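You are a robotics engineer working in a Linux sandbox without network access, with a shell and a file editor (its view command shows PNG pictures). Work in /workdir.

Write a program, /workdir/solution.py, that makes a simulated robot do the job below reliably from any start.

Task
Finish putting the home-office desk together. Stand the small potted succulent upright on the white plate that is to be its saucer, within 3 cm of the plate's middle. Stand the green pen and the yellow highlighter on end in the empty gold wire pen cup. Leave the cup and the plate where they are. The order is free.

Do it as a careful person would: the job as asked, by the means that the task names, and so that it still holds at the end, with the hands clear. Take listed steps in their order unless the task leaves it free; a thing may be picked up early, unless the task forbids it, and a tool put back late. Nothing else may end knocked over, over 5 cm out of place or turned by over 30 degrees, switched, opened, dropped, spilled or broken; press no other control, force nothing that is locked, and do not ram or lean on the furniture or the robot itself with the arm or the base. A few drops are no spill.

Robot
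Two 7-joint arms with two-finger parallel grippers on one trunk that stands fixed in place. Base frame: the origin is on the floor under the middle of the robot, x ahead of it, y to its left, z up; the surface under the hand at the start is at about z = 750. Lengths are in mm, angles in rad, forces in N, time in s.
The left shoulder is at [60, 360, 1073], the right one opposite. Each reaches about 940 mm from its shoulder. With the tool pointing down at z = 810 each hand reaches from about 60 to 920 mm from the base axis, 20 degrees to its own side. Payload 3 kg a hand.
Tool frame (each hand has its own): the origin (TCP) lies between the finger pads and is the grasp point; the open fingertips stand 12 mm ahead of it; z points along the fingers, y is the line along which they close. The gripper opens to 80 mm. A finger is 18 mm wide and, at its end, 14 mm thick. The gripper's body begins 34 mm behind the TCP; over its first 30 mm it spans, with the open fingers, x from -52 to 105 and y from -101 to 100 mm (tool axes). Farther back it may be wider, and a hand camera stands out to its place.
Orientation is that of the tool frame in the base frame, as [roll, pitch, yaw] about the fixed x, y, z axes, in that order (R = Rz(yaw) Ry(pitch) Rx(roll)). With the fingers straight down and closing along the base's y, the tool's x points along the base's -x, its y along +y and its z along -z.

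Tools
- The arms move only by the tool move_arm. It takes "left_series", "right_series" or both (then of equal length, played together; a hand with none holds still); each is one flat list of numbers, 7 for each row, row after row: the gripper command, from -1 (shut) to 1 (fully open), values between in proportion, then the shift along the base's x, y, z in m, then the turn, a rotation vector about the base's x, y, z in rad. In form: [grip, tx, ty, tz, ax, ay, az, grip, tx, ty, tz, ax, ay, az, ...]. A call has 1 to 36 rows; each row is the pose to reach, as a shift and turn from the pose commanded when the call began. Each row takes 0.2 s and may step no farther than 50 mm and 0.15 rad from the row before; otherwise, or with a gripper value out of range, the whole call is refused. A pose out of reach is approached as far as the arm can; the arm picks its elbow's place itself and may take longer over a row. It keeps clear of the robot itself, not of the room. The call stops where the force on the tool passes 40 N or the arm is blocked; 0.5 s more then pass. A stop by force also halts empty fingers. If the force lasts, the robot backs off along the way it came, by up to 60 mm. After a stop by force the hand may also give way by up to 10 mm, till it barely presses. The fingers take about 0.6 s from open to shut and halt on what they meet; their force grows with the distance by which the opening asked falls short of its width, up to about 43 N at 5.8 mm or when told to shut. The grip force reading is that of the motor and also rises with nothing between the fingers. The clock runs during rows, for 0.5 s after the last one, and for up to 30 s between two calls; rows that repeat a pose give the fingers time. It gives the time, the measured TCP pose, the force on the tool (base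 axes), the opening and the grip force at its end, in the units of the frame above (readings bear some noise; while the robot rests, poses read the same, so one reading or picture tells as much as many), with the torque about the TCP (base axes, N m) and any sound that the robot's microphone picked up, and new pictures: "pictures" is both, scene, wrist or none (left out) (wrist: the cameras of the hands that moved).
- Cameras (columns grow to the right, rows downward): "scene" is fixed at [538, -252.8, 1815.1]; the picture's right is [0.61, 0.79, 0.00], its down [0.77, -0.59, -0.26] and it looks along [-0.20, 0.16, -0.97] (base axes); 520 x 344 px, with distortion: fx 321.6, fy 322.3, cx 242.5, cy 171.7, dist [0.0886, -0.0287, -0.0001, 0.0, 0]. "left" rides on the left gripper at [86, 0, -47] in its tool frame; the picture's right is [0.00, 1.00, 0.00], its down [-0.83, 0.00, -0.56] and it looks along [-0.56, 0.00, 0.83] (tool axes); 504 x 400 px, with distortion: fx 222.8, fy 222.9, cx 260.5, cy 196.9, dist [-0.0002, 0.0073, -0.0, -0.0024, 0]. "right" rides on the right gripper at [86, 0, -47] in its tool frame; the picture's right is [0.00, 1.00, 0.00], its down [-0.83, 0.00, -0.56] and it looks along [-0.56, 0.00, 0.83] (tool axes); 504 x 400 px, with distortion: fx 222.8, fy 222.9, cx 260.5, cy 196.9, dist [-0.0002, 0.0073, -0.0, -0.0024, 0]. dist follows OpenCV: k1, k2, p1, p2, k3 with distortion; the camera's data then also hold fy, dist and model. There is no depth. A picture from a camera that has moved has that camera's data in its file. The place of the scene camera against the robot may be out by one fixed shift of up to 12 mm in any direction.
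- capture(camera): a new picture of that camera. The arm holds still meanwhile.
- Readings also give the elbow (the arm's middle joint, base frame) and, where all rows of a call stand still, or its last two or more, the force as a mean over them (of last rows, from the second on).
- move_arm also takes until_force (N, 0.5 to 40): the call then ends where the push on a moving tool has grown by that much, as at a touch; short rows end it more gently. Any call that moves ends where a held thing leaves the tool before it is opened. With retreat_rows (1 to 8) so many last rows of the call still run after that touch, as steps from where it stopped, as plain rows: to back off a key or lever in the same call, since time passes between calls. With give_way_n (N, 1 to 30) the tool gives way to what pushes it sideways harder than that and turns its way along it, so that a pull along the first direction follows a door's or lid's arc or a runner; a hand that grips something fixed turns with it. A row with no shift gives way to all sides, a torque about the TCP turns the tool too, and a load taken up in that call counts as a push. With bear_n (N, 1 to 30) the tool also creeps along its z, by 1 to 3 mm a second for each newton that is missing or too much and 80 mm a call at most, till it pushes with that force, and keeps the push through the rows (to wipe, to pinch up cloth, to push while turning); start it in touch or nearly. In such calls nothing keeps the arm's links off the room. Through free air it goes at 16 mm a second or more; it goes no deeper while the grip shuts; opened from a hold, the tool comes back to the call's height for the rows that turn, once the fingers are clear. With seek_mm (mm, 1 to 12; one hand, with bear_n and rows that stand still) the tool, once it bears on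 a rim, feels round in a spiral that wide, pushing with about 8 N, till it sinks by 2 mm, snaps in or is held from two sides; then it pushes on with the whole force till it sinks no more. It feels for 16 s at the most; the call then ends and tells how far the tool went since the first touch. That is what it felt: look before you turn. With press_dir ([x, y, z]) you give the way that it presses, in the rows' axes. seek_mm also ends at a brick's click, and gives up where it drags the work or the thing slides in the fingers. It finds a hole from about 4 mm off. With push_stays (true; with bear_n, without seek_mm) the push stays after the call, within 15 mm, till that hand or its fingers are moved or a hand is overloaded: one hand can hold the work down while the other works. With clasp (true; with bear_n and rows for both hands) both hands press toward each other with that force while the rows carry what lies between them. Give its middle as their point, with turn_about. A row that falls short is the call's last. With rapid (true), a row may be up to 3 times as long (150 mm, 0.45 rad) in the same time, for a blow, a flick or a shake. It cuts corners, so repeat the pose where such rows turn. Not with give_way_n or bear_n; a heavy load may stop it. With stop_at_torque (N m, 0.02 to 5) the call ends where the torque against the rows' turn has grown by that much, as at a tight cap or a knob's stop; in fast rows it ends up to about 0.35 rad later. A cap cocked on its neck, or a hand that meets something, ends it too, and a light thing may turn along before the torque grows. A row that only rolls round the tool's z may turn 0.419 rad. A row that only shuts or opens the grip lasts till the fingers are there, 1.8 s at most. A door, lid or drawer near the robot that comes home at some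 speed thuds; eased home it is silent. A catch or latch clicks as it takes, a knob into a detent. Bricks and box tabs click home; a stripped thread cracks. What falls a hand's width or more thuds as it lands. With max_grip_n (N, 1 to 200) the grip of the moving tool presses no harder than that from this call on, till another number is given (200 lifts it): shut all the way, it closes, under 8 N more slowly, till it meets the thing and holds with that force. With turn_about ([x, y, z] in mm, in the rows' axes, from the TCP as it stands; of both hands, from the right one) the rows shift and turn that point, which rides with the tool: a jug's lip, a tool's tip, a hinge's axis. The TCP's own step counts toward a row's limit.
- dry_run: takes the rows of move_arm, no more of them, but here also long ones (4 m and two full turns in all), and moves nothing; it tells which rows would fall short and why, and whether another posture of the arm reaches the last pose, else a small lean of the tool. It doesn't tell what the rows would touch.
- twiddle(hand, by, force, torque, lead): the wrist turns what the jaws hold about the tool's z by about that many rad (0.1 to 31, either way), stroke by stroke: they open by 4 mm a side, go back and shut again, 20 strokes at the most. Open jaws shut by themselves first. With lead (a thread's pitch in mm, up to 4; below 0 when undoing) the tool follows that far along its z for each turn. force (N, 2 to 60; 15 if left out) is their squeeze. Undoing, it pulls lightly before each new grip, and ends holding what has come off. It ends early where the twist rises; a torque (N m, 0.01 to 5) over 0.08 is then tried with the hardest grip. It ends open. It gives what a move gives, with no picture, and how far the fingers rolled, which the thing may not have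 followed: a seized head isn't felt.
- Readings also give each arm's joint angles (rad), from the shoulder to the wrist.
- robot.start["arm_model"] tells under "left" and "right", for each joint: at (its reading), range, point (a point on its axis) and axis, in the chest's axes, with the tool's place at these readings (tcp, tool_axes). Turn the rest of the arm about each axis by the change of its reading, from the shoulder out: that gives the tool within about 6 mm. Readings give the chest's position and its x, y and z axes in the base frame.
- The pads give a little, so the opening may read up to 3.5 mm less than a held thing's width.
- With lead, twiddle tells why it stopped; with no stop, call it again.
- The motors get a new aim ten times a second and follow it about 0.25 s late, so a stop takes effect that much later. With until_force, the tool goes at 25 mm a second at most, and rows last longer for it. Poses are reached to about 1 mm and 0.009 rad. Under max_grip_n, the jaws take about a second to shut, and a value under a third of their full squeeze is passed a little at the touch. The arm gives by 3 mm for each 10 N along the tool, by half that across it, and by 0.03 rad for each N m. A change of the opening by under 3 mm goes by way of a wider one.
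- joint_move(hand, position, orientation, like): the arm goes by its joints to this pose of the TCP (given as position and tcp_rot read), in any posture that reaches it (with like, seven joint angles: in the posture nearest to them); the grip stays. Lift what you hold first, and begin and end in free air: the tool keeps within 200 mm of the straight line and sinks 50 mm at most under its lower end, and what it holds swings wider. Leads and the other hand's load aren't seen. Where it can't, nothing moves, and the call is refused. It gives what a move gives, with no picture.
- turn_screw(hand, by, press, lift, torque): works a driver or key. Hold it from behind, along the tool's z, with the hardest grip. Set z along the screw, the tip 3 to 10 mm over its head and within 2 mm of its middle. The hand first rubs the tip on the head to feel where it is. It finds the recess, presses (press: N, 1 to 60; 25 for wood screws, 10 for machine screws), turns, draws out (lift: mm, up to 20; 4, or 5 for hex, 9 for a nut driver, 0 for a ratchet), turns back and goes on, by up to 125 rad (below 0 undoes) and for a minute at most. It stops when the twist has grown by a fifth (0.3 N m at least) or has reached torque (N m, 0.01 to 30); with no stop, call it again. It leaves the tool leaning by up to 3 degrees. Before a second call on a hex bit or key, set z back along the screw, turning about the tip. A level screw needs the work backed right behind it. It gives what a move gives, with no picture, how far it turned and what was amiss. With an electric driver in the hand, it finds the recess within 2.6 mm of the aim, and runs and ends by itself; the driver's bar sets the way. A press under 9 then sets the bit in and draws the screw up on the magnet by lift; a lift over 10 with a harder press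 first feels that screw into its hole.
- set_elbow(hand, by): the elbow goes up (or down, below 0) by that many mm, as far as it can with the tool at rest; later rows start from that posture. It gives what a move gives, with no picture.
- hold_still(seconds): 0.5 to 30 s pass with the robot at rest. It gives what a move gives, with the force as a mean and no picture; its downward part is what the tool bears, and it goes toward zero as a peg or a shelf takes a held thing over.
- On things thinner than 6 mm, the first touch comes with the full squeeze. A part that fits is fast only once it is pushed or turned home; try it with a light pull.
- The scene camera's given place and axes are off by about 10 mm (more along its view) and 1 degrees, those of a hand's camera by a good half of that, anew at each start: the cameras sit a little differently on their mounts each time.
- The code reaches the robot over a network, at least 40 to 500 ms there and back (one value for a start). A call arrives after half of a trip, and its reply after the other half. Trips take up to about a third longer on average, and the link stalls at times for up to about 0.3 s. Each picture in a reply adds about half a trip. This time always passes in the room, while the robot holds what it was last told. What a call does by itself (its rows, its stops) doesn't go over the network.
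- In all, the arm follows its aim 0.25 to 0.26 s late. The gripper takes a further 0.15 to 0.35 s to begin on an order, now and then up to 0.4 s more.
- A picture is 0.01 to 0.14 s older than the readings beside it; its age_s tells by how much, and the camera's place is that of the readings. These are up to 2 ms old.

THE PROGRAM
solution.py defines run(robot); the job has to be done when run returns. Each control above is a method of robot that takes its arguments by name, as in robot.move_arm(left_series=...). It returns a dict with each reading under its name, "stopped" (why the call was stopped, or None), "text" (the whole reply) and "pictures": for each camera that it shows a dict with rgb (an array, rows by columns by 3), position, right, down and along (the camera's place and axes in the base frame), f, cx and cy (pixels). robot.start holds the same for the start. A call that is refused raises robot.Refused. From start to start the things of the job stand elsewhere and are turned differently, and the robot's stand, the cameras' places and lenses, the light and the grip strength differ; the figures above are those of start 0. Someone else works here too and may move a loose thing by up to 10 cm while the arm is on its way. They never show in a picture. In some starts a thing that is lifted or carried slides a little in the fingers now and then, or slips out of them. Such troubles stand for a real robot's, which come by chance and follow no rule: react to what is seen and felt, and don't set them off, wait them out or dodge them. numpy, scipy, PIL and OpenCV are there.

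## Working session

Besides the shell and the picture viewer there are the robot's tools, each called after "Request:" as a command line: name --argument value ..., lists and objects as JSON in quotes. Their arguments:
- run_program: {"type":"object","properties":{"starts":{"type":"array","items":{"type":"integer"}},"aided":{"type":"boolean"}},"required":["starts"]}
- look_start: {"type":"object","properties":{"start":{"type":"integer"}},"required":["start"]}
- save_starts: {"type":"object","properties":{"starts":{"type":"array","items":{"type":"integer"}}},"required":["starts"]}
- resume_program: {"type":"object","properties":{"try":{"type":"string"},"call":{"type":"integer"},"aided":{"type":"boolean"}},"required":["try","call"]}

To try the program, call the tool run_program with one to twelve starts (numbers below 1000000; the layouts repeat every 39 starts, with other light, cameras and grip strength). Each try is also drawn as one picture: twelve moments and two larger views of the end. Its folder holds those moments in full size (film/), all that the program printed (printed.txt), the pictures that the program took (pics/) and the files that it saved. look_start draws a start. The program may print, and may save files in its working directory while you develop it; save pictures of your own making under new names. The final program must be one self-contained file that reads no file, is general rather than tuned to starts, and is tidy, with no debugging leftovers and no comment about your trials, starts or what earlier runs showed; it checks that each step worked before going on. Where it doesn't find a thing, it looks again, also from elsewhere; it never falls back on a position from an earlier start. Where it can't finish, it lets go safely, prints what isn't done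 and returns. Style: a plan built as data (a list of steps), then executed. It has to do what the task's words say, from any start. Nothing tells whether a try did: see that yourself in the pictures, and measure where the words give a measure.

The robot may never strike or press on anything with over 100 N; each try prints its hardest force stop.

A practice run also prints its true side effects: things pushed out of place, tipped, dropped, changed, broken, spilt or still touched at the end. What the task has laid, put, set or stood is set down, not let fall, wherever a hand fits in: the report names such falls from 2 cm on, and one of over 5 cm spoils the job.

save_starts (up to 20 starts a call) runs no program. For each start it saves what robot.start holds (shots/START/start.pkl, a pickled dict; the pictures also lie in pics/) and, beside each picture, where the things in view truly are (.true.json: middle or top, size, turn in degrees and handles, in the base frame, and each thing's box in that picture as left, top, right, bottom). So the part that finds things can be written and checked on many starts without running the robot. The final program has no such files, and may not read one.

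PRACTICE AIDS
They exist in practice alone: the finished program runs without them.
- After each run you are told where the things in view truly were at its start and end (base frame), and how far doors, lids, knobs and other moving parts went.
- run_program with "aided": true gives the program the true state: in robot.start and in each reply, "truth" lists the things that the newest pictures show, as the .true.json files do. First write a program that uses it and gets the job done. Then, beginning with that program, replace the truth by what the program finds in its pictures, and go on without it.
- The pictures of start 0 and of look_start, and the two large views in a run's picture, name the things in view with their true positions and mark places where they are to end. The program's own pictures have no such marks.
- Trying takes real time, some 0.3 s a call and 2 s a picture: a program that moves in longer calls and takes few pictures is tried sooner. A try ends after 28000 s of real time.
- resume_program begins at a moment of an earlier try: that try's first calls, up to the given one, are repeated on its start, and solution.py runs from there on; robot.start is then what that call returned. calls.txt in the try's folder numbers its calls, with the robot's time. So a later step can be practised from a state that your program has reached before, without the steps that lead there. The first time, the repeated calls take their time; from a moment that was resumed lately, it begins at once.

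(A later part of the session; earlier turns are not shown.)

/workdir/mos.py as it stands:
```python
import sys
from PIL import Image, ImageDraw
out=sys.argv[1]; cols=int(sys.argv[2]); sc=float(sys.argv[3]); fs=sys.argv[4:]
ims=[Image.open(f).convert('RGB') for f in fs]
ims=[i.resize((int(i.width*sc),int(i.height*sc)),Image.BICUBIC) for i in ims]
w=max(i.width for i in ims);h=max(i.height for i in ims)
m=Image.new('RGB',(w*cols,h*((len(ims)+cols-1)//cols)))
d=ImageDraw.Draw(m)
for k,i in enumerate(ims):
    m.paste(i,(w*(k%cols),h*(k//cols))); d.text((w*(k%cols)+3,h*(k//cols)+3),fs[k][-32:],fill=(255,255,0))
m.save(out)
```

Request:
run_program --starts '[9]' --aided true

```text
start 9: the program ran to its end; ended at 121 s after 50 calls; force stops 2, the hardest at 40 N; side effects: none; picture: runs/005_start9/film.png
truly, at the start (base frame, mm): potted succulent middle [521.0, -121.0, 810.0], turned -110.0 degrees; side plate middle [437.0, -431.0, 760.0], turned -42.0 degrees; pen middle [464.0, 22.0, 755.0], turned 173.0 degrees; pen cup top [600.0, 160.0, 753.0], turned -90.0 degrees; highlighter middle [369.0, 221.0, 758.0], turned 49.0 degrees; pen cup middle [600.0, 160.0, 801.0], turned -90.0 degrees; number pad clear key middle [724.0, 291.0, 761.0], slid to -0.0 (shut 0.0, open 2.0); number pad plus key middle [745.0, 262.0, 761.0], slid to -0.0 (shut 0.0, open 2.0); number pad dot key middle [745.0, 281.0, 761.0], slid to -0.0 (shut 0.0, open 2.0); mouse middle [760.0, 140.0, 766.0], turned -90.0 degrees; number pad zero key middle [745.0, 310.0, 761.0], slid to -0.0 (shut 0.0, open 2.0); number pad dash key middle [765.0, 262.0, 761.0], slid to -0.0 (shut 0.0, open 2.0); right arrow key middle [724.0, 356.0, 761.0], slid to -0.0 (shut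 0.0, open 2.0); number pad three key middle [765.0, 281.0, 761.0], slid to -0.0 (shut 0.0, open 2.0); number pad two key middle [765.0, 301.0, 761.0], slid to -0.0 (shut 0.0, open 2.0); down arrow key middle [724.0, 376.0, 761.0], slid to -0.0 (shut 0.0, open 2.0)
truly, at the end (base frame, mm): potted succulent middle [438.0, -431.0, 816.0], turned -110.0 degrees; side plate middle [437.0, -431.0, 760.0], turned -42.0 degrees; pen middle [464.0, 22.0, 755.0], turned 173.0 degrees; pen cup top [600.0, 160.0, 753.0], turned -90.0 degrees; highlighter middle [369.0, 221.0, 758.0], turned 49.0 degrees; pen cup middle [600.0, 160.0, 801.0], turned -90.0 degrees; mug middle [720.0, -170.0, 797.0], turned -120.0 degrees; whiteboard eraser middle [710.0, 25.0, 764.0], turned -66.0 degrees; mouse middle [760.0, 140.0, 766.0], turned -90.0 degrees; number pad clear key middle [724.0, 291.0, 761.0], slid to -0.0 (shut 0.0, open 2.0); mouse wheel middle [790.0, 140.0, 772.0], turned to 0.1 degrees (shut 0.0, open 90.0); number pad dot key middle [745.0, 281.0, 761.0], slid to -0.0 (shut 0.0, open 2.0); right mouse button middle [790.0, 126.0, 767.0], slid to -0.0 (shut 0.0, open 1.0); left mouse button middle [790.0, 153.0, 767.0], slid to -0.0 (shut 0.0, open 1.0); number pad dash key middle [765.0, 262.0, 761.0], slid to -0.0 (shut 0.0, open 2.0); number pad zero key middle [745.0, 310.0, 761.0], slid to -0.0 (shut 0.0, open 2.0)
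truly, parts that move: number pad clear key slides from 0 (shut) to 2 (open) mm: -0 at the start, -0 to -0 on the way, -0 at the end; number pad plus key slides from 0 (shut) to 2 (open) mm: -0 at the start, -0 to -0 on the way, -0 at the end; number pad dot key slides from 0 (shut) to 2 (open) mm: -0 at the start, -0 to -0 on the way, -0 at the end; number pad zero key slides from 0 (shut) to 2 (open) mm: -0 at the start, -0 to -0 on the way, -0 at the end; number pad dash key slides from 0 (shut) to 2 (open) mm: -0 at the start, -0 to -0 on the way, -0 at the end; right arrow key slides from 0 (shut) to 2 (open) mm: -0 at the start, -0 to -0 on the way, -0 at the end; number pad three key slides from 0 (shut) to 2 (open) mm: -0 at the start, -0 to -0 on the way, -0 at the end; number pad two key slides from 0 (shut) to 2 (open) mm: -0 at the start, -0 to -0 on the way, -0 at the end
 the tool changed by as much as was asked; the commanded pose now lies on the row's line, as far along as the tool got [-0.47  0.75  0.72  2.26  1.26  0.51  0.46] [-0.3, 0.3, 1.2] 0.2
      pred [-0.46  0.81  0.71  2.24  1.25  0.49  0.43]
TOUCH back side 55 17.0
right go [ 520. -130.  830.] err [ 0.2 -0.1 -0.7] 0.008 None [-0.51  0.55  0.78  2.34  1.26  0.59  0.58] [0.3, 0.1, 0.6] 0.2
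      pred [-0.52  0.56  0.79  2.34  1.25  0.59  0.58]
right go [ 520. -130.  830.] err [1.  0.4 0.9] 0.005 None [-0.57  0.61  0.79  2.33  1.29  0.69  0.49] [-0.2, -0.7, 0.6] 0.2
      pred [-0.57  0.61  0.79  2.33  1.29  0.69  0.49]
right go [ 520. -130.  750.] err [-1.2 -0.2 24.9] 0.006 stopped in row 20 (right hand): the force on the tool changed by as much as was asked; the commanded pose now lies on the row's line, as far along as the tool got [-0.52  0.77  0.72  2.26  1.28  0.64  0.4 ] [0.5, 0.5, -0.8] 0.2
      pred [-0.5   0.85  0.7   2.22  1.27  0.61  0.36]
TOUCH back side 62 24.899999999999977
right go [ 520. -130.  830.] err [ 0.2 -0.1  0.2] 0.008 None [-0.56  0.6   0.78  2.33  1.3   0.69  0.48] [-0.5, 0.3, -0.4] 0.2
      pred [-0.57  0.61  0.78  2.33  1.29  0.69  0.49]
right go [ 480  -60 1000] err [0. 0. 0.] 0.005 None [-0.38 -0.12  0.91  2.41  0.86  0.72  1.48] [-0.2, 0.2, -0.8] 40.4
      pred [-0.4  -0.12  0.94  2.41  0.86  0.72  1.47]
right go [ 480  -60 1000] err [ 0.7  0.4 -0.4] 0.005 None [-0.3  -0.    0.92  2.27  0.    0.88  0.61] [0.0, -0.2, -0.3] 40.4
      pred [-0.35 -0.01  0.96  2.27  0.01  0.88  0.61]
plan [ 0.24 -0.09 -0.01  2.53  1.36  1.04  0.82]
time: 116.0
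left_position: [479.9, 129.3, 999.9]
left_tcp_rot: [3.131, -1.046, -1.56]
left_ft_force: [1.0, -0.1, -0.3]
left_moment: [-0.04, -0.03, 0.04]
left_width: 79.8
left_grip_force: 0.1
left_joint angles: [0.291, -0.091, -0.065, 2.529, 1.36, 1.035, 0.827]
left_elbow: [112.6, 346.8, 1396.1]
right_position: [480.6, -59.7, 999.7]
right_tcp_rot: [-3.138, 0.0, 3.142]
right_ft_force: [-0.1, -0.2, -0.2]
right_moment: [0.03, 0.04, 0.01]
right_width: 40.4
right_grip_force: 0.1
right_joint angles: [-0.302, -0.007, 0.922, 2.269, 0.003, 0.878, 0.618]
right_elbow: [122.8, -312.9, 1387.6]
chest position: [-0.2, 0.0, 1073.1]
chest axes: [[1.0, -0.0001, 0.0001], [0.0001, 1.0, 0.0], [-0.0001, 0.0, 1.0]]
stops so far: 2, the hardest at 40 N
right go [ 480  -60 1000] err [ 0.4 -1.1  0.7] 0.004 None [-0.89 -0.13  1.5   2.27  0.17  0.89  2.07] [0.1, 0.0, 0.5] 40.4
      pred [-0.31 -0.01  0.93  2.27  0.01  0.88  2.08]
```

```bash
cd /workdir; cut -c1-330 runs/005_start9/printed.txt | sed 's/the force on the tool changed by as much as was asked; the commanded pose now lies on the row.s line, as far along as the tool got/UNTIL/' | grep -v "^left_\|chest" | head -120;  cd runs/005_start9/pics; ls *.png; python /workdir/mos.py /tmp/m.png 3 1.1 $(ls *.png | grep -v ^000)
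```

```text
left go [ 450  450 1050] err [0.  0.9 0.6] 0.004 None [-0.02 -0.44 -0.2   2.57 -0.1   1.   -0.15] [-0.1, -0.1, -0.1] 79.8
      pred [-0.02 -0.43 -0.2   2.57 -0.1   1.   -0.15]
right go [ 521. -121.  920.] err [-2.5  0.3  0.4] 0.004 None [ 0.22  0.14  0.26  2.33 -0.06  0.68  0.52] [0.4, 0.0, 1.0] 79.6
      pred [ 0.21  0.15  0.27  2.32 -0.06  0.68  0.52]
right go [ 521. -121.  890.] err [ 1.7  0.1 -0.5] 0.004 None [ 0.22  0.22  0.25  2.33 -0.09  0.6   0.54] [-0.2, 0.4, 0.7] 79.6
      pred [ 0.22  0.21  0.26  2.33 -0.09  0.61  0.54]
right go [ 521. -121.  840.] err [ 0.7 -0.4  0.3] 0.006 None [ 0.24  0.33  0.22  2.33 -0.15  0.49  0.58] [-0.2, -0.9, 0.8] 79.6
      pred [ 0.24  0.33  0.23  2.33 -0.15  0.5   0.59]
[0.2, 0.3, 0.1]
right go [ 521. -121.  840.] err [-0.9 -0.3 -0.4] 0.005 None [ 0.24  0.33  0.22  2.33 -0.15  0.5   0.59] [0.0, -0.7, 0.7] 68.9
      pred [ 0.24  0.33  0.22  2.33 -0.15  0.5   0.59]
time: 10.8
right_position: [520.1, -121.3, 839.6]
right_tcp_rot: [-3.14, -0.004, 3.14]
right_ft_force: [0.0, -0.7, 0.7]
right_moment: [0.02, -0.01, -0.02]
right_width: 68.9
right_grip_force: 17.8
right_joint angles: [0.243, 0.33, 0.222, 2.33, -0.15, 0.499, 0.586]
right_elbow: [227.0, -298.9, 1344.5]
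right joints allow a turn about the tool's z of: [2.269, -4.887]
right go [ 521. -121.  875.] err [ 0.4 -0.2  0.4] 0.005 None [ 0.23  0.25  0.24  2.33 -0.11  0.58  0.56] [0.1, -1.3, -2.6] 68.9
      pred [ 0.22  0.25  0.25  2.33 -0.11  0.57  0.56]
time: 14.9
right_position: [521.5, -121.1, 875.7]
right_tcp_rot: [-3.14, -0.004, 3.14]
right_ft_force: [-0.4, 0.6, -2.5]
right_mean force: [0.04, -0.05, -2.47]
right_moment: [0.01, 0.01, -0.01]
right_width: 68.9
right_grip_force: 18.2
right_joint angles: [0.227, 0.246, 0.244, 2.328, -0.106, 0.581, 0.555]
right_elbow: [205.7, -305.6, 1360.9]
   succ [522.0, -121.0, 846.0] 0 -110.0
right go [ 437. -431.  875.] err [0.5 0.9 0.5] 0.003 None [-0.14 -0.08 -0.05  2.78 -0.01  0.44 -0.18] [0.6, 0.6, -2.6] 68.9
      pred [-0.15 -0.08 -0.04  2.78 -0.01  0.44 -0.18]
   succ [438.0, -430.0, 845.0] 0 -110.0
right go [ 437. -431.  835.] err [ 0.9  0.3 10.9] 0.003 stopped in row 10 (right hand): UNTIL [-0.13  0.02 -0.05  2.78  0.    0.34 -0.19] [-0.7, 0.5, -2.5] 68.9
      pred [-0.13  0.06 -0.05  2.78  0.01  0.31 -0.19]
   succ [438.0, -431.0, 816.0] 0 -110.0
right go [ 438. -431.  846.] err [ 0.1 -0.1  0.2] 0.003 None [-0.13  0.02 -0.05  2.78  0.    0.34 -0.18] [-0.8, 0.3, -0.5] 79.8
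      pred [-0.13  0.02 -0.05  2.78  0.    0.34 -0.19]
right go [ 438. -431.  946.] err [-1.7  0.  -0.6] 0.006 None [-0.14 -0.29 -0.05  2.75 -0.02  0.68 -0.18] [-0.9, 0.4, 1.0] 79.8
      pred [-0.14 -0.28 -0.05  2.74 -0.02  0.68 -0.17]
   succ [438.0, -431.0, 816.0] 0 -110.0
right go [ 520. -130.  950.] err [ 0.9 -0.3  0.3] 0.005 None [ 0.15  0.08  0.31  2.32 -0.04  0.75  0.48] [0.3, 0.6, 0.5] 0.2
      pred [ 0.14  0.08  0.32  2.32 -0.03  0.75  0.49]
right go [ 520. -130.  830.] err [0.6 0.2 0.4] 0.004 None [ 0.19  0.35  0.25  2.34 -0.19  0.47  0.59] [-0.2, -0.9, -0.2] 0.2
      pred [ 0.19  0.35  0.25  2.34 -0.19  0.47  0.6 ]
right go [ 520. -130.  750.] err [ 0.  -0.2 12.2] 0.007 stopped in row 25 (right hand): UNTIL [ 0.26  0.52  0.17  2.3  -0.26  0.33  0.66] [-0.3, 0.4, 0.1] 0.2
      pred [ 0.26  0.56  0.16  2.29 -0.28  0.31  0.67]
TOUCH cam side 0 12.200000000000045
right go [ 520. -130.  830.] err [-0.3 -0.6  0.4] 0.004 None [ 0.2   0.34  0.25  2.35 -0.18  0.47  0.59] [1.3, 0.2, 0.2] 0.2
      pred [ 0.19  0.35  0.25  2.34 -0.19  0.47  0.6 ]
right go [ 520. -130.  830.] err [0.2 0.3 0.3] 0.006 None [ 0.68  0.34 -0.3   2.46 -0.82  0.05  1.23] [0.3, -0.5, -1.1] 0.2
      pred [ 0.68  0.34 -0.3   2.46 -0.83  0.05  1.24]
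right go [ 520. -130.  750.] err [-0.1  1.  14.8] 0.005 stopped in row 24 (right hand): the force on the tool passed its limit at 40 N (the readings are from after the stop); the commanded pose is now the measured one [ 0.85  0.58 -0.47  2.38 -0.86 -0.12  1.36] [-0.7, 0.4, 0.6] 0.2
      pred [ 0.89  0.64 -0.52  2.36 -0.9  -0.17  1.43]
TOUCH cam side 20 14.799999999999955
right go [ 520. -130.  830.] err [ 0.6 -0.1 -0.4] 0.002 None [ 0.69  0.34 -0.31  2.46 -0.82  0.05  1.23] [0.2, -0.1, -0.5] 0.2
      pred [ 0.68  0.34 -0.3   2.46 -0.83  0.05  1.24]
right go [ 520. -130.  830.] err [-0.1  0.1  0. ] 0.004 None [ 1.27  0.53 -0.91  2.44 -1.12 -0.2   1.67] [-1.2, 1.0, -0.4] 0.2
      pred [ 1.27  0.54 -0.93  2.41 -1.21 -0.2   1.77]
right go [ 520. -130.  750.] err [-0.5 -0.4 15.1] 0.002 stopped in row 24 (right hand): UNTIL [ 1.3   0.81 -0.88  2.42 -0.79 -0.4   1.53] [0.5, -0.1, -0.3] 0.2
      pred [ 1.34  0.93 -0.94  2.36 -0.91 -0.47  1.72]
TOUCH cam side 28 15.100000000000023
right go [ 520. -130.  830.] err [-0.2 -0.3  0.3] 0.003 None [ 1.3   0.53 -0.91  2.48 -0.9  -0.21  1.47] [0.2, 0.4, -0.2] 0.2
      pred [ 1.28  0.53 -0.91  2.48 -0.93 -0.2   1.5 ]
right go [ 520. -130.  830.] err [-0.2  0.8 -0.3] 0.005 None [ 1.54  0.76 -1.11  2.53 -0.74 -0.41  1.51] [-0.8, -0.1, 0.0] 0.2
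      pred [ 1.55  0.78 -1.14  2.52 -0.79 -0.42  1.57]
right go [ 520. -130.  750.] err [ 0.3 -0.2 15.3] 0.006 stopped in row 24 (right hand): UNTIL [ 1.46  0.97 -0.98  2.47 -0.57 -0.53  1.5 ] [0.6, 0.1, 0.1] 0.2
      pred [ 1.47  1.05 -0.97  2.44 -0.57 -0.56  1.56]
TOUCH cam side 35 15.299999999999955
right go [ 520. -130.  830.] err [ 1.1 -0.7  0.1] 0.006 None [ 1.53  0.74 -1.09  2.54 -0.66 -0.4   1.42] [0.9, 0.2, -0.6] 0.2
      pred [ 1.54  0.75 -1.1   2.54 -0.69 -0.4   1.46]
right go [ 520. -130.  830.] err [-0.8  0.5 -0.2] 0.008 None [ 1.7   1.   -1.14  2.6  -0.38 -0.57  1.44] [-0.2, 0.3, 0.8] 0.2
      pred [ 1.7   1.01 -1.16  2.59 -0.42 -0.58  1.47]
right go [ 520. -130.  750.] err [ 0.   0.3 57.7] 0.007 None [ 1.52  0.87 -0.87  2.59  0.05 -0.57  0.97] [0.2, 0.8, -0.6] 0.2
      pred [ 1.61  1.22 -0.97  2.49 -0.23 -0.58  1.49]
TOUCH cam side 45 57.700000000000045
right go [ 520. -130.  830.] err [-0.2 -0.2 -0.2] 0.006 None [ 1.55  0.8  -0.92  2.62  0.04 -0.55  0.94] [0.4, 0.5, -1.3] 0.2
      pred [ 1.56  0.8  -0.92  2.62  0.04 -0.54  0.94]
right go [ 520. -130.  830.] err [-0.3  0.2  0.1] 0.009 None [-0.18  0.39  0.59  2.38  0.89  0.36  1.1 ] [-0.4, -1.0, 0.0] 0.2
      pred [-0.26  0.42  0.66  2.39  0.82  0.33  1.14]
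right go [ 520. -130.  750.] err [ 0.2  0.6 15. ] 0.004 stopped in row 24 (right hand): the force on the tool passed its limit at 40 N (the readings are from after the stop); the commanded pose is now the measured one [-0.19  0.61  0.6   2.32  0.89  0.21  1.  ] [-0.6, -0.6, 0.5] 0.2
      pred [-0.18  0.66  0.59  2.3   0.93  0.19  0.95]
TOUCH back side 30 15.0
right go [ 520. -130.  830.] err [-0.1  0.4  0.1] 0.004 None [-0.18  0.4   0.6   2.39  0.87  0.35  1.11] [-0.5, -1.2, 0.2] 0.2
      pred [-0.19  0.4   0.61  2.39  0.87  0.35  1.11]
right go [ 520. -130.  830.] err [ 0.3 -0.1  0.1] 0.007 None [-0.42  0.49  0.75  2.36  1.16  0.48  0.74] [0.3, 0.8, 0.1] 0.2
      pred [-0.42  0.49  0.76  2.36  1.16  0.47  0.74]
right go [ 520. -130.  750.] err [-0.7 -0.4 14.9] 0.002 stopped in row 24 (right hand): UNTIL [-0.39  0.7   0.72  2.29  1.18  0.36  0.6 ] [-0.8, -0.5, 1.9] 0.2
      pred [-0.38  0.75  0.7   2.26  1.19  0.35  0.57]
TOUCH back side 45 14.899999999999977
right go [ 520. -130.  830.] err [ 1.4 -0.3 -0.5] 0.004 None [-0.42  0.49  0.75  2.36  1.15  0.47  0.74] [-0.1, 0.6, -0.6] 0.2
      pred [-0.43  0.49  0.76  2.36  1.15  0.47  0.74]
right go [ 520. -130.  830.] err [-0.3  0.2  0.9] 0.005 None [-0.53  0.56  0.79  2.34  1.25  0.6   0.58] [-0.7, 0.0, 0.2] 0.2
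      pred [-0.53  0.56  0.79  2.34  1.25  0.59  0.58]
right go [ 520. -130.  750.] err [-1.2  0.5 17. ] 0.003 stopped in row 23 (right hand): UNTIL [-0.47  0.75  0.72  2.26  1.26  0.51  0.46] [-0.3, 0.3, 1.2] 0.2
      pred [-0.46  0.81  0.71  2.24  1.25  0.49  0.43]
TOUCH back side 55 17.0
right go [ 520. -130.  830.] err [ 0.2 -0.1 -0.7] 0.008 None [-0.51  0.55  0.78  2.34  1.26  0.59  0.58] [0.3, 0.1, 0.6] 0.2
      pred [-0.52  0.56  0.79  2.34  1.25  0.59  0.58]
right go [ 520. -130.  830.] err [1.  0.4 0.9] 0.005 None [-0.57  0.61  0.79  2.33  1.29  0.69  0.49] [-0.2, -0.7, 0.6] 0.2
      pred [-0.57  0.61  0.79  2.33  1.29  0.69  0.49]
right go [ 520. -130.  750.] err [-1.2 -0.2 24.9] 0.006 stopped in row 20 (right hand): UNTIL [-0.52  0.77  0.72  2.26  1.28  0.64  0.4 ] [0.5, 0.5, -0.8] 0.2
      pred [-0.5   0.85  0.7   2.22  1.27  0.61  0.36]
TOUCH back side 62 24.899999999999977
right go [ 520. -130.  830.] err [ 0.2 -0.1  0.2] 0.008 None [-0.56  0.6   0.78  2.33  1.3   0.69  0.48] [-0.5, 0.3, -0.4] 0.2
      pred [-0.57  0.61  0.78  2.33  1.29  0.69  0.49]
right go [ 480  -60 1000] err [0. 0. 0.] 0.005 None [-0.38 -0.12  0.91  2.41  0.86  0.72  1.48] [-0.2, 0.2, -0.8] 40.4
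      pred [-0.4  -0.12  0.94  2.41  0.86  0.72  1.47]
right go [ 480  -60 1000] err [ 0.7  0.4 -0.4] 0.005 None [-0.3  -0.    0.92  2.27  0.    0.88  0.61] [0.0, -0.2, -0.3] 40.4
      pred [-0.35 -0.01  0.96  2.27  0.01  0.88  0.61]
plan [ 0.24 -0.09 -0.01  2.53  1.36  1.04  0.82]
time: 116.0
right_position: [480.6, -59.7, 999.7]
right_tcp_rot: [-3.138, 0.0, 3.142]
right_ft_force: [-0.1, -0.2, -0.2]
right_moment: [0.03, 0.04, 0.01]
000_left.png
000_right.png
000_scene.png
009_right.png
011_right.png
012_right.png
014_right.png
015_right.png
016_right.png
019_right.png
020_right.png
064_left.png
067_left.png
```

View /tmp/m.png

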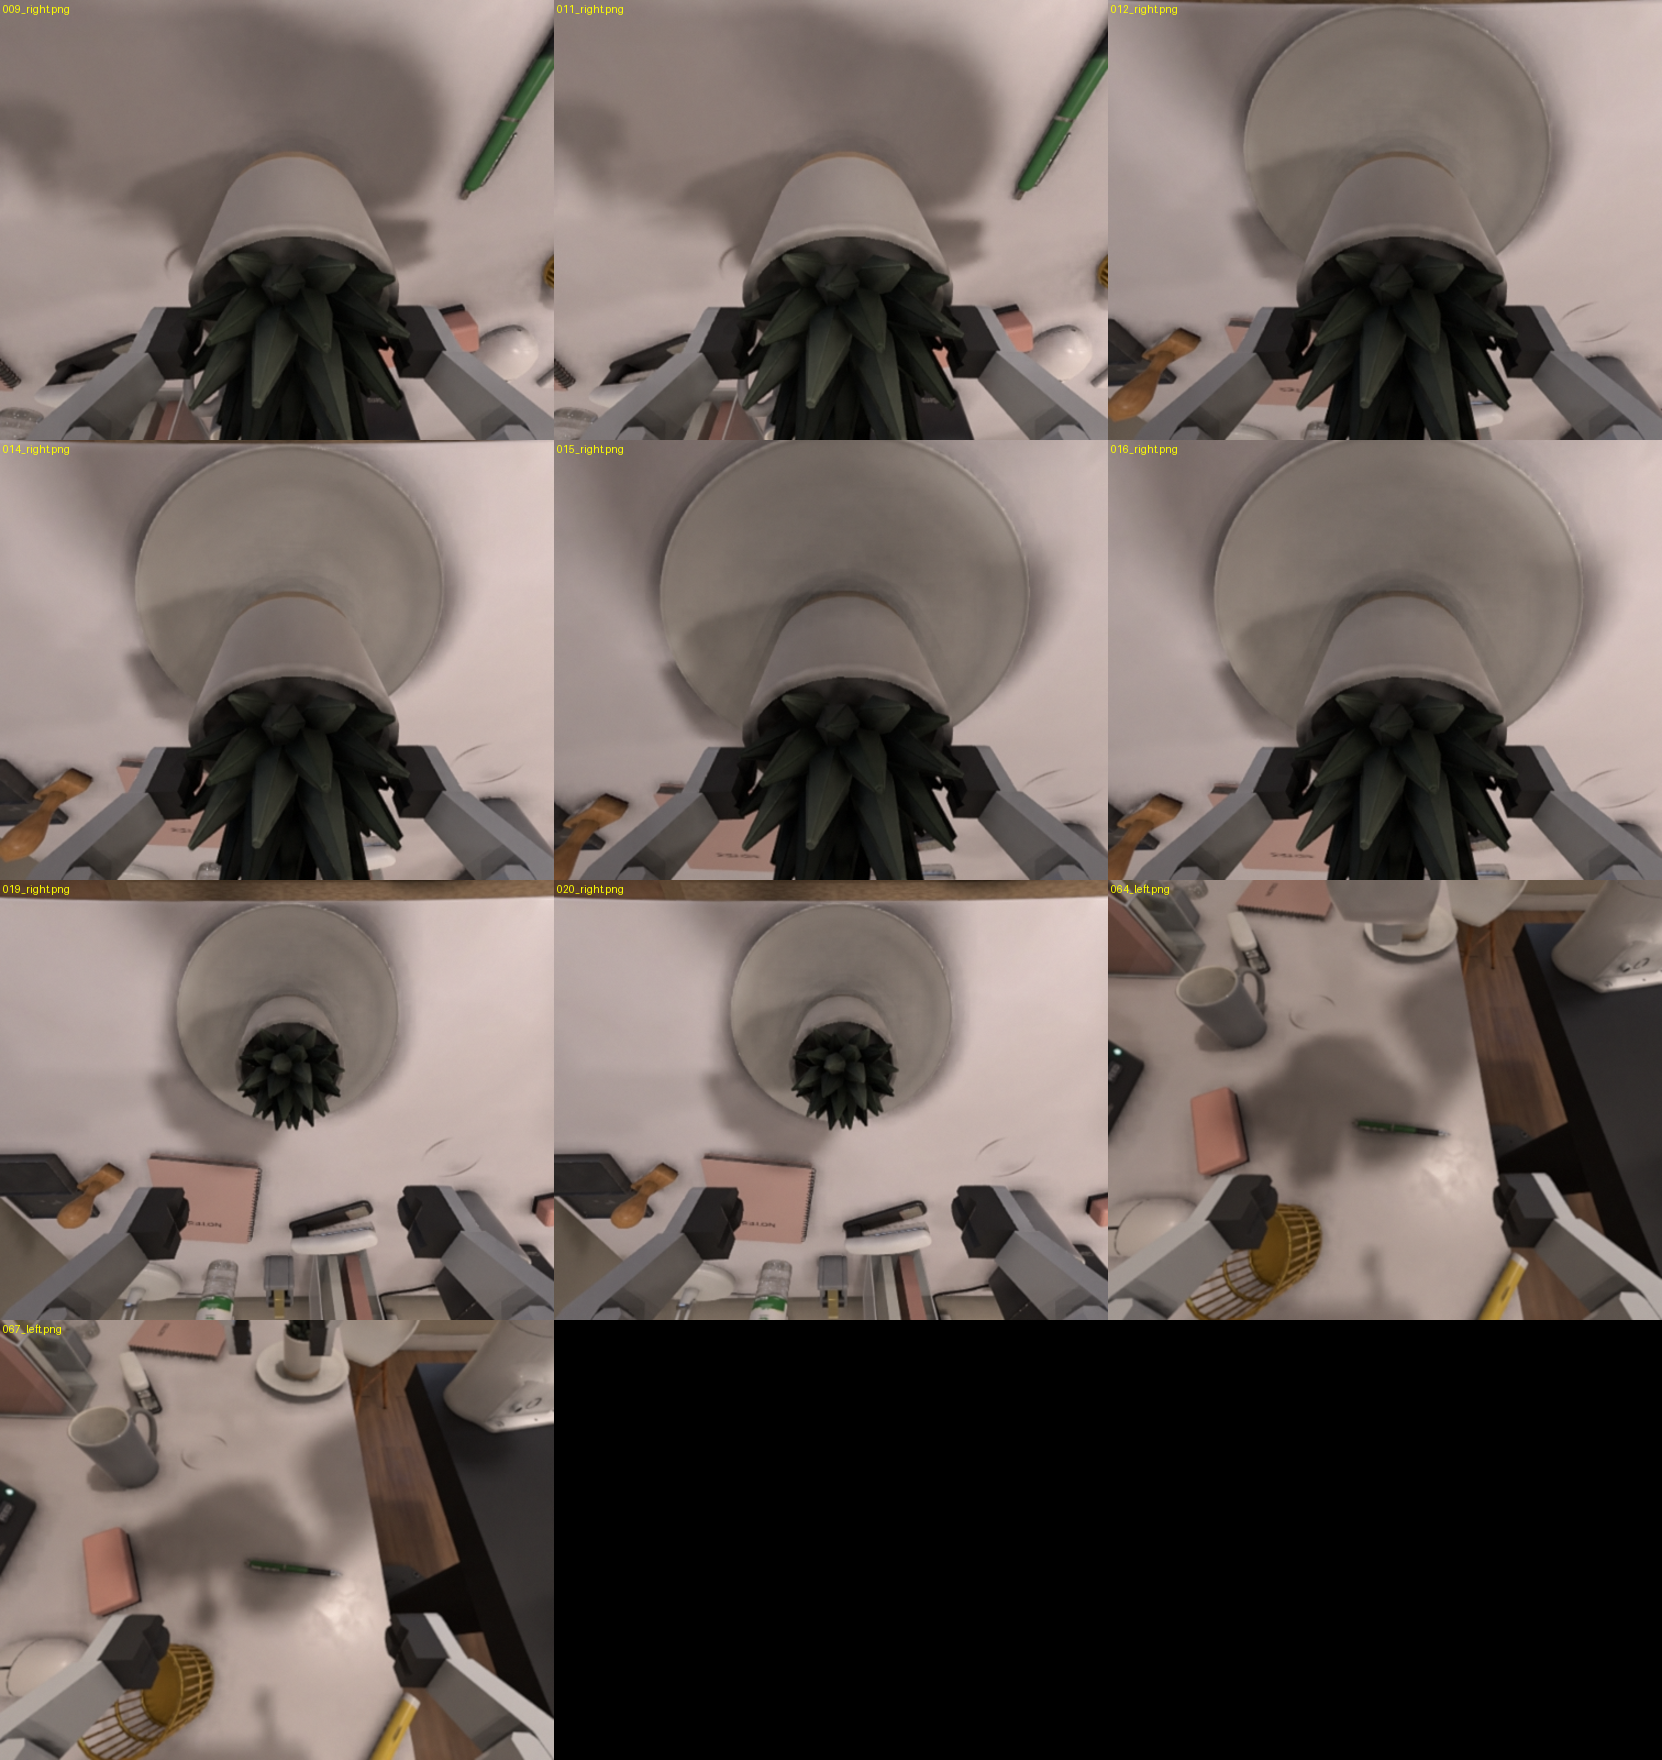

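```bash
cd /workdir; python - <<'E'
import pickle,numpy as np,cv2
from scipy.spatial.transform import Rotation as Rot
T=[]
for s in range(26):
    st=pickle.load(open(f'shots/{s}/start.pkl','rb'))
    for h in ['left','right']:
        p=st['pictures'][h]; R=Rot.from_euler('xyz',st[h+'_tcp_rot']).as_matrix()
        if s<10: print(s,h,np.round(R.T@(p['position']-st[h+'_position']),1),np.round(R.T@p['along'],3),np.round(R.T@p['right'],3),p['f'],p['cx'],p['cy'],p['dist'],p['rgb'].shape,st[h+'_width'])
        if s<18: T.append(p['rgb'][240:])
m=np.vstack([np.hstack(T[i:i+4]) for i in range(0,36,4)])
cv2.imwrite('/tmp/m.png',m[...,::-1])
E
```

```text
0 left [ 86.1   0.4 -46.9] [-0.562 -0.     0.827] [0.001 1.    0.001] 222.8 260.5 196.9 [-0.0002  0.0073 -0.     -0.0024  0.    ] (400, 504, 3) 80.1
0 right [ 85.1  -0.2 -47.9] [-0.563 -0.     0.827] [-0.  1.  0.] 222.8 260.5 196.9 [-0.0002  0.0073 -0.     -0.0024  0.    ] (400, 504, 3) 80.1
1 left [ 85.5  -0.2 -47.6] [-0.562 -0.002  0.827] [-0.     1.     0.002] 222.8 260.5 196.9 [-0.0002  0.0073 -0.     -0.0024  0.    ] (400, 504, 3) 80.0
1 right [ 85.9   0.7 -47.7] [-0.562 -0.002  0.827] [-0.001  1.     0.001] 222.8 260.5 196.9 [-0.0002  0.0073 -0.     -0.0024  0.    ] (400, 504, 3) 80.0
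2 left [ 85.3   0.3 -47.6] [-0.563 -0.002  0.827] [-0.002  1.     0.001] 222.8 260.5 196.9 [-0.0002  0.0073 -0.     -0.0024  0.    ] (400, 504, 3) 79.9
2 right [ 85.6  -0.4 -47.3] [-0.563 -0.002  0.826] [-0.001  1.     0.002] 222.8 260.5 196.9 [-0.0002  0.0073 -0.     -0.0024  0.    ] (400, 504, 3) 80.2
3 left [ 85.4  -0.2 -47.5] [-0.562  0.001  0.827] [-0.     1.    -0.001] 222.8 260.5 196.9 [-0.0002  0.0073 -0.     -0.0024  0.    ] (400, 504, 3) 80.1
3 right [ 89.4   0.2 -45.9] [-0.562 -0.     0.827] [-0.002  1.    -0.001] 222.8 260.5 196.9 [-0.0002  0.0073 -0.     -0.0024  0.    ] (400, 504, 3) 80.0
4 left [ 85.4  -0.3 -47.3] [-0.563 -0.     0.826] [-0.002  1.    -0.001] 222.8 260.5 196.9 [-0.0002  0.0073 -0.     -0.0024  0.    ] (400, 504, 3) 80.1
4 right [ 86.5  -0.2 -48.1] [-0.563 -0.     0.826] [-0.002  1.    -0.001] 222.8 260.5 196.9 [-0.0002  0.0073 -0.     -0.0024  0.    ] (400, 504, 3) 80.0
5 left [ 86.    0.  -47.3] [-0.563 -0.001  0.826] [-0.001  1.     0.001] 222.8 260.5 196.9 [-0.0002  0.0073 -0.     -0.0024  0.    ] (400, 504, 3) 80.1
5 right [ 85.4  -0.1 -48. ] [-0.563 -0.002  0.827] [-0.002  1.     0.001] 222.8 260.5 196.9 [-0.0002  0.0073 -0.     -0.0024  0.    ] (400, 504, 3) 80.5
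6 left [ 85.7   0.4 -47.3] [-0.563  0.001  0.826] [0.002 1.    0.   ] 222.8 260.5 196.9 [-0.0002  0.0073 -0.     -0.0024  0.    ] (400, 504, 3) 80.0
6 right [ 85.3  -0.6 -48. ] [-0.563  0.001  0.826] [ 0.001  1.    -0.001] 222.8 260.5 196.9 [-0.0002  0.0073 -0.     -0.0024  0.    ] (400, 504, 3) 80.2
7 left [ 85.4   0.1 -47.2] [-0.561  0.001  0.828] [-0.001  1.    -0.002] 222.8 260.5 196.9 [-0.0002  0.0073 -0.     -0.0024  0.    ] (400, 504, 3) 80.2
7 right [ 86.   -0.5 -48. ] [-0.56   0.001  0.828] [-0.     1.    -0.002] 222.8 260.5 196.9 [-0.0002  0.0073 -0.     -0.0024  0.    ] (400, 504, 3) 80.1
8 left [ 85.1  -0.3 -47.5] [-0.562 -0.     0.827] [-0.  1. -0.] 222.8 260.5 196.9 [-0.0002  0.0073 -0.     -0.0024  0.    ] (400, 504, 3) 80.1
8 right [ 86.3   0.3 -48. ] [-0.562  0.     0.827] [0. 1. 0.] 222.8 260.5 196.9 [-0.0002  0.0073 -0.     -0.0024  0.    ] (400, 504, 3) 80.0
9 left [ 85.9  -0.4 -47.1] [-0.563 -0.001  0.826] [0.001 1.    0.001] 222.8 260.5 196.9 [-0.0002  0.0073 -0.     -0.0024  0.    ] (400, 504, 3) 79.8
9 right [ 86.1   0.5 -47.9] [-0.563 -0.     0.826] [-0.  1.  0.] 222.8 260.5 196.9 [-0.0002  0.0073 -0.     -0.0024  0.    ] (400, 504, 3) 79.6
```

View /tmp/m.png

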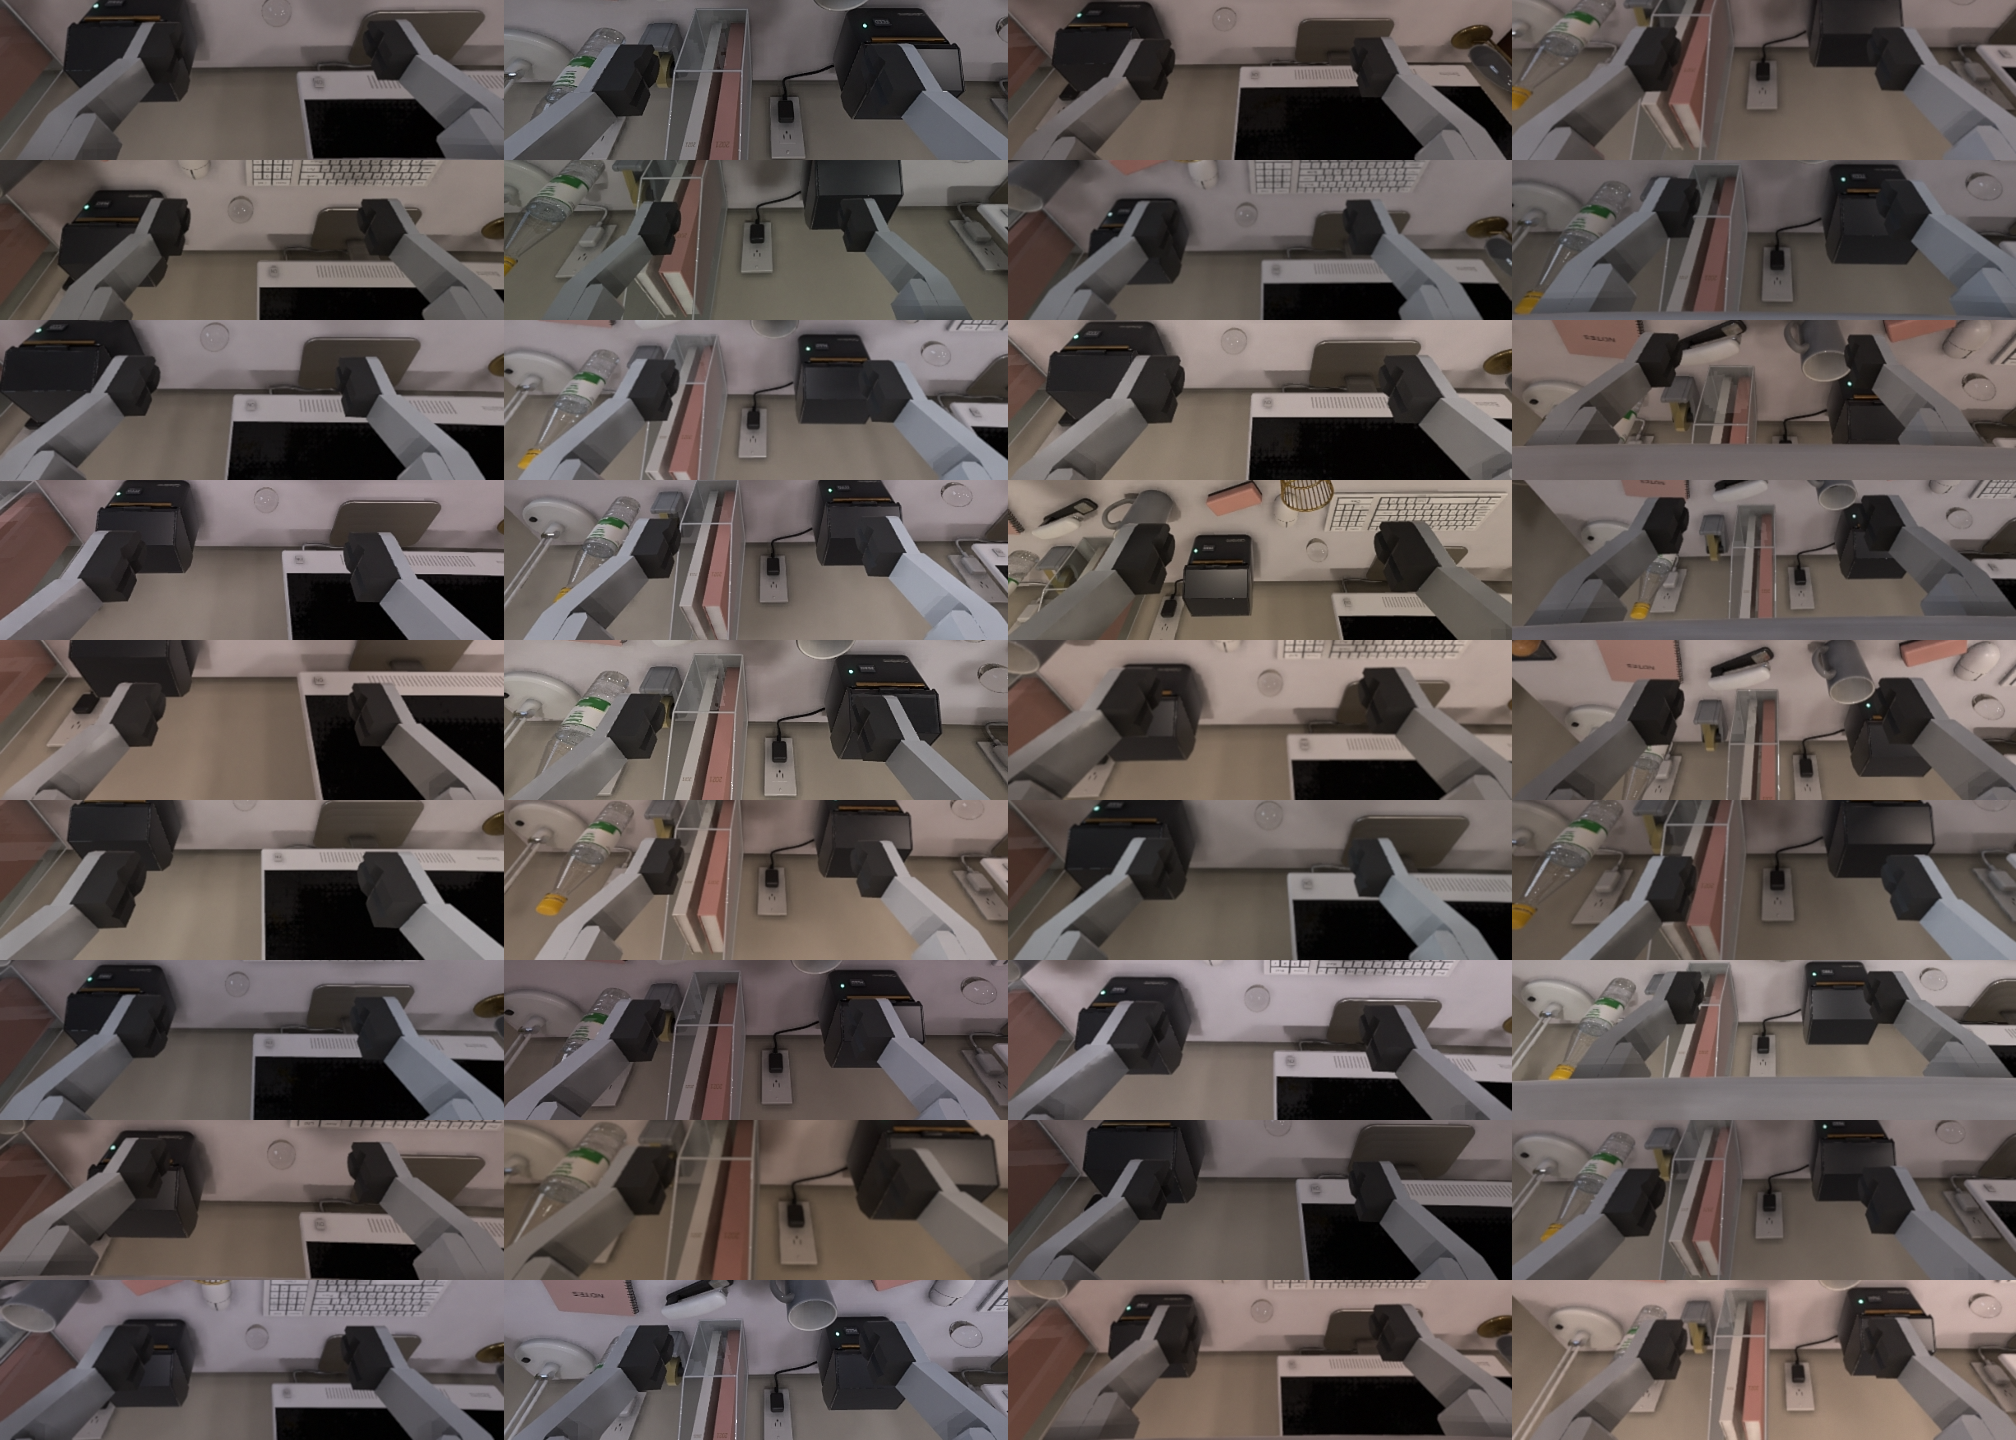

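```bash
cd /workdir; python mos.py /tmp/m.png 3 1.15 $(for s in 12 13 14 15 16 17 19 20 21 22 23 24; do echo shots/$s/pics/000_scene.png; done)
```

```text
(no output)
```

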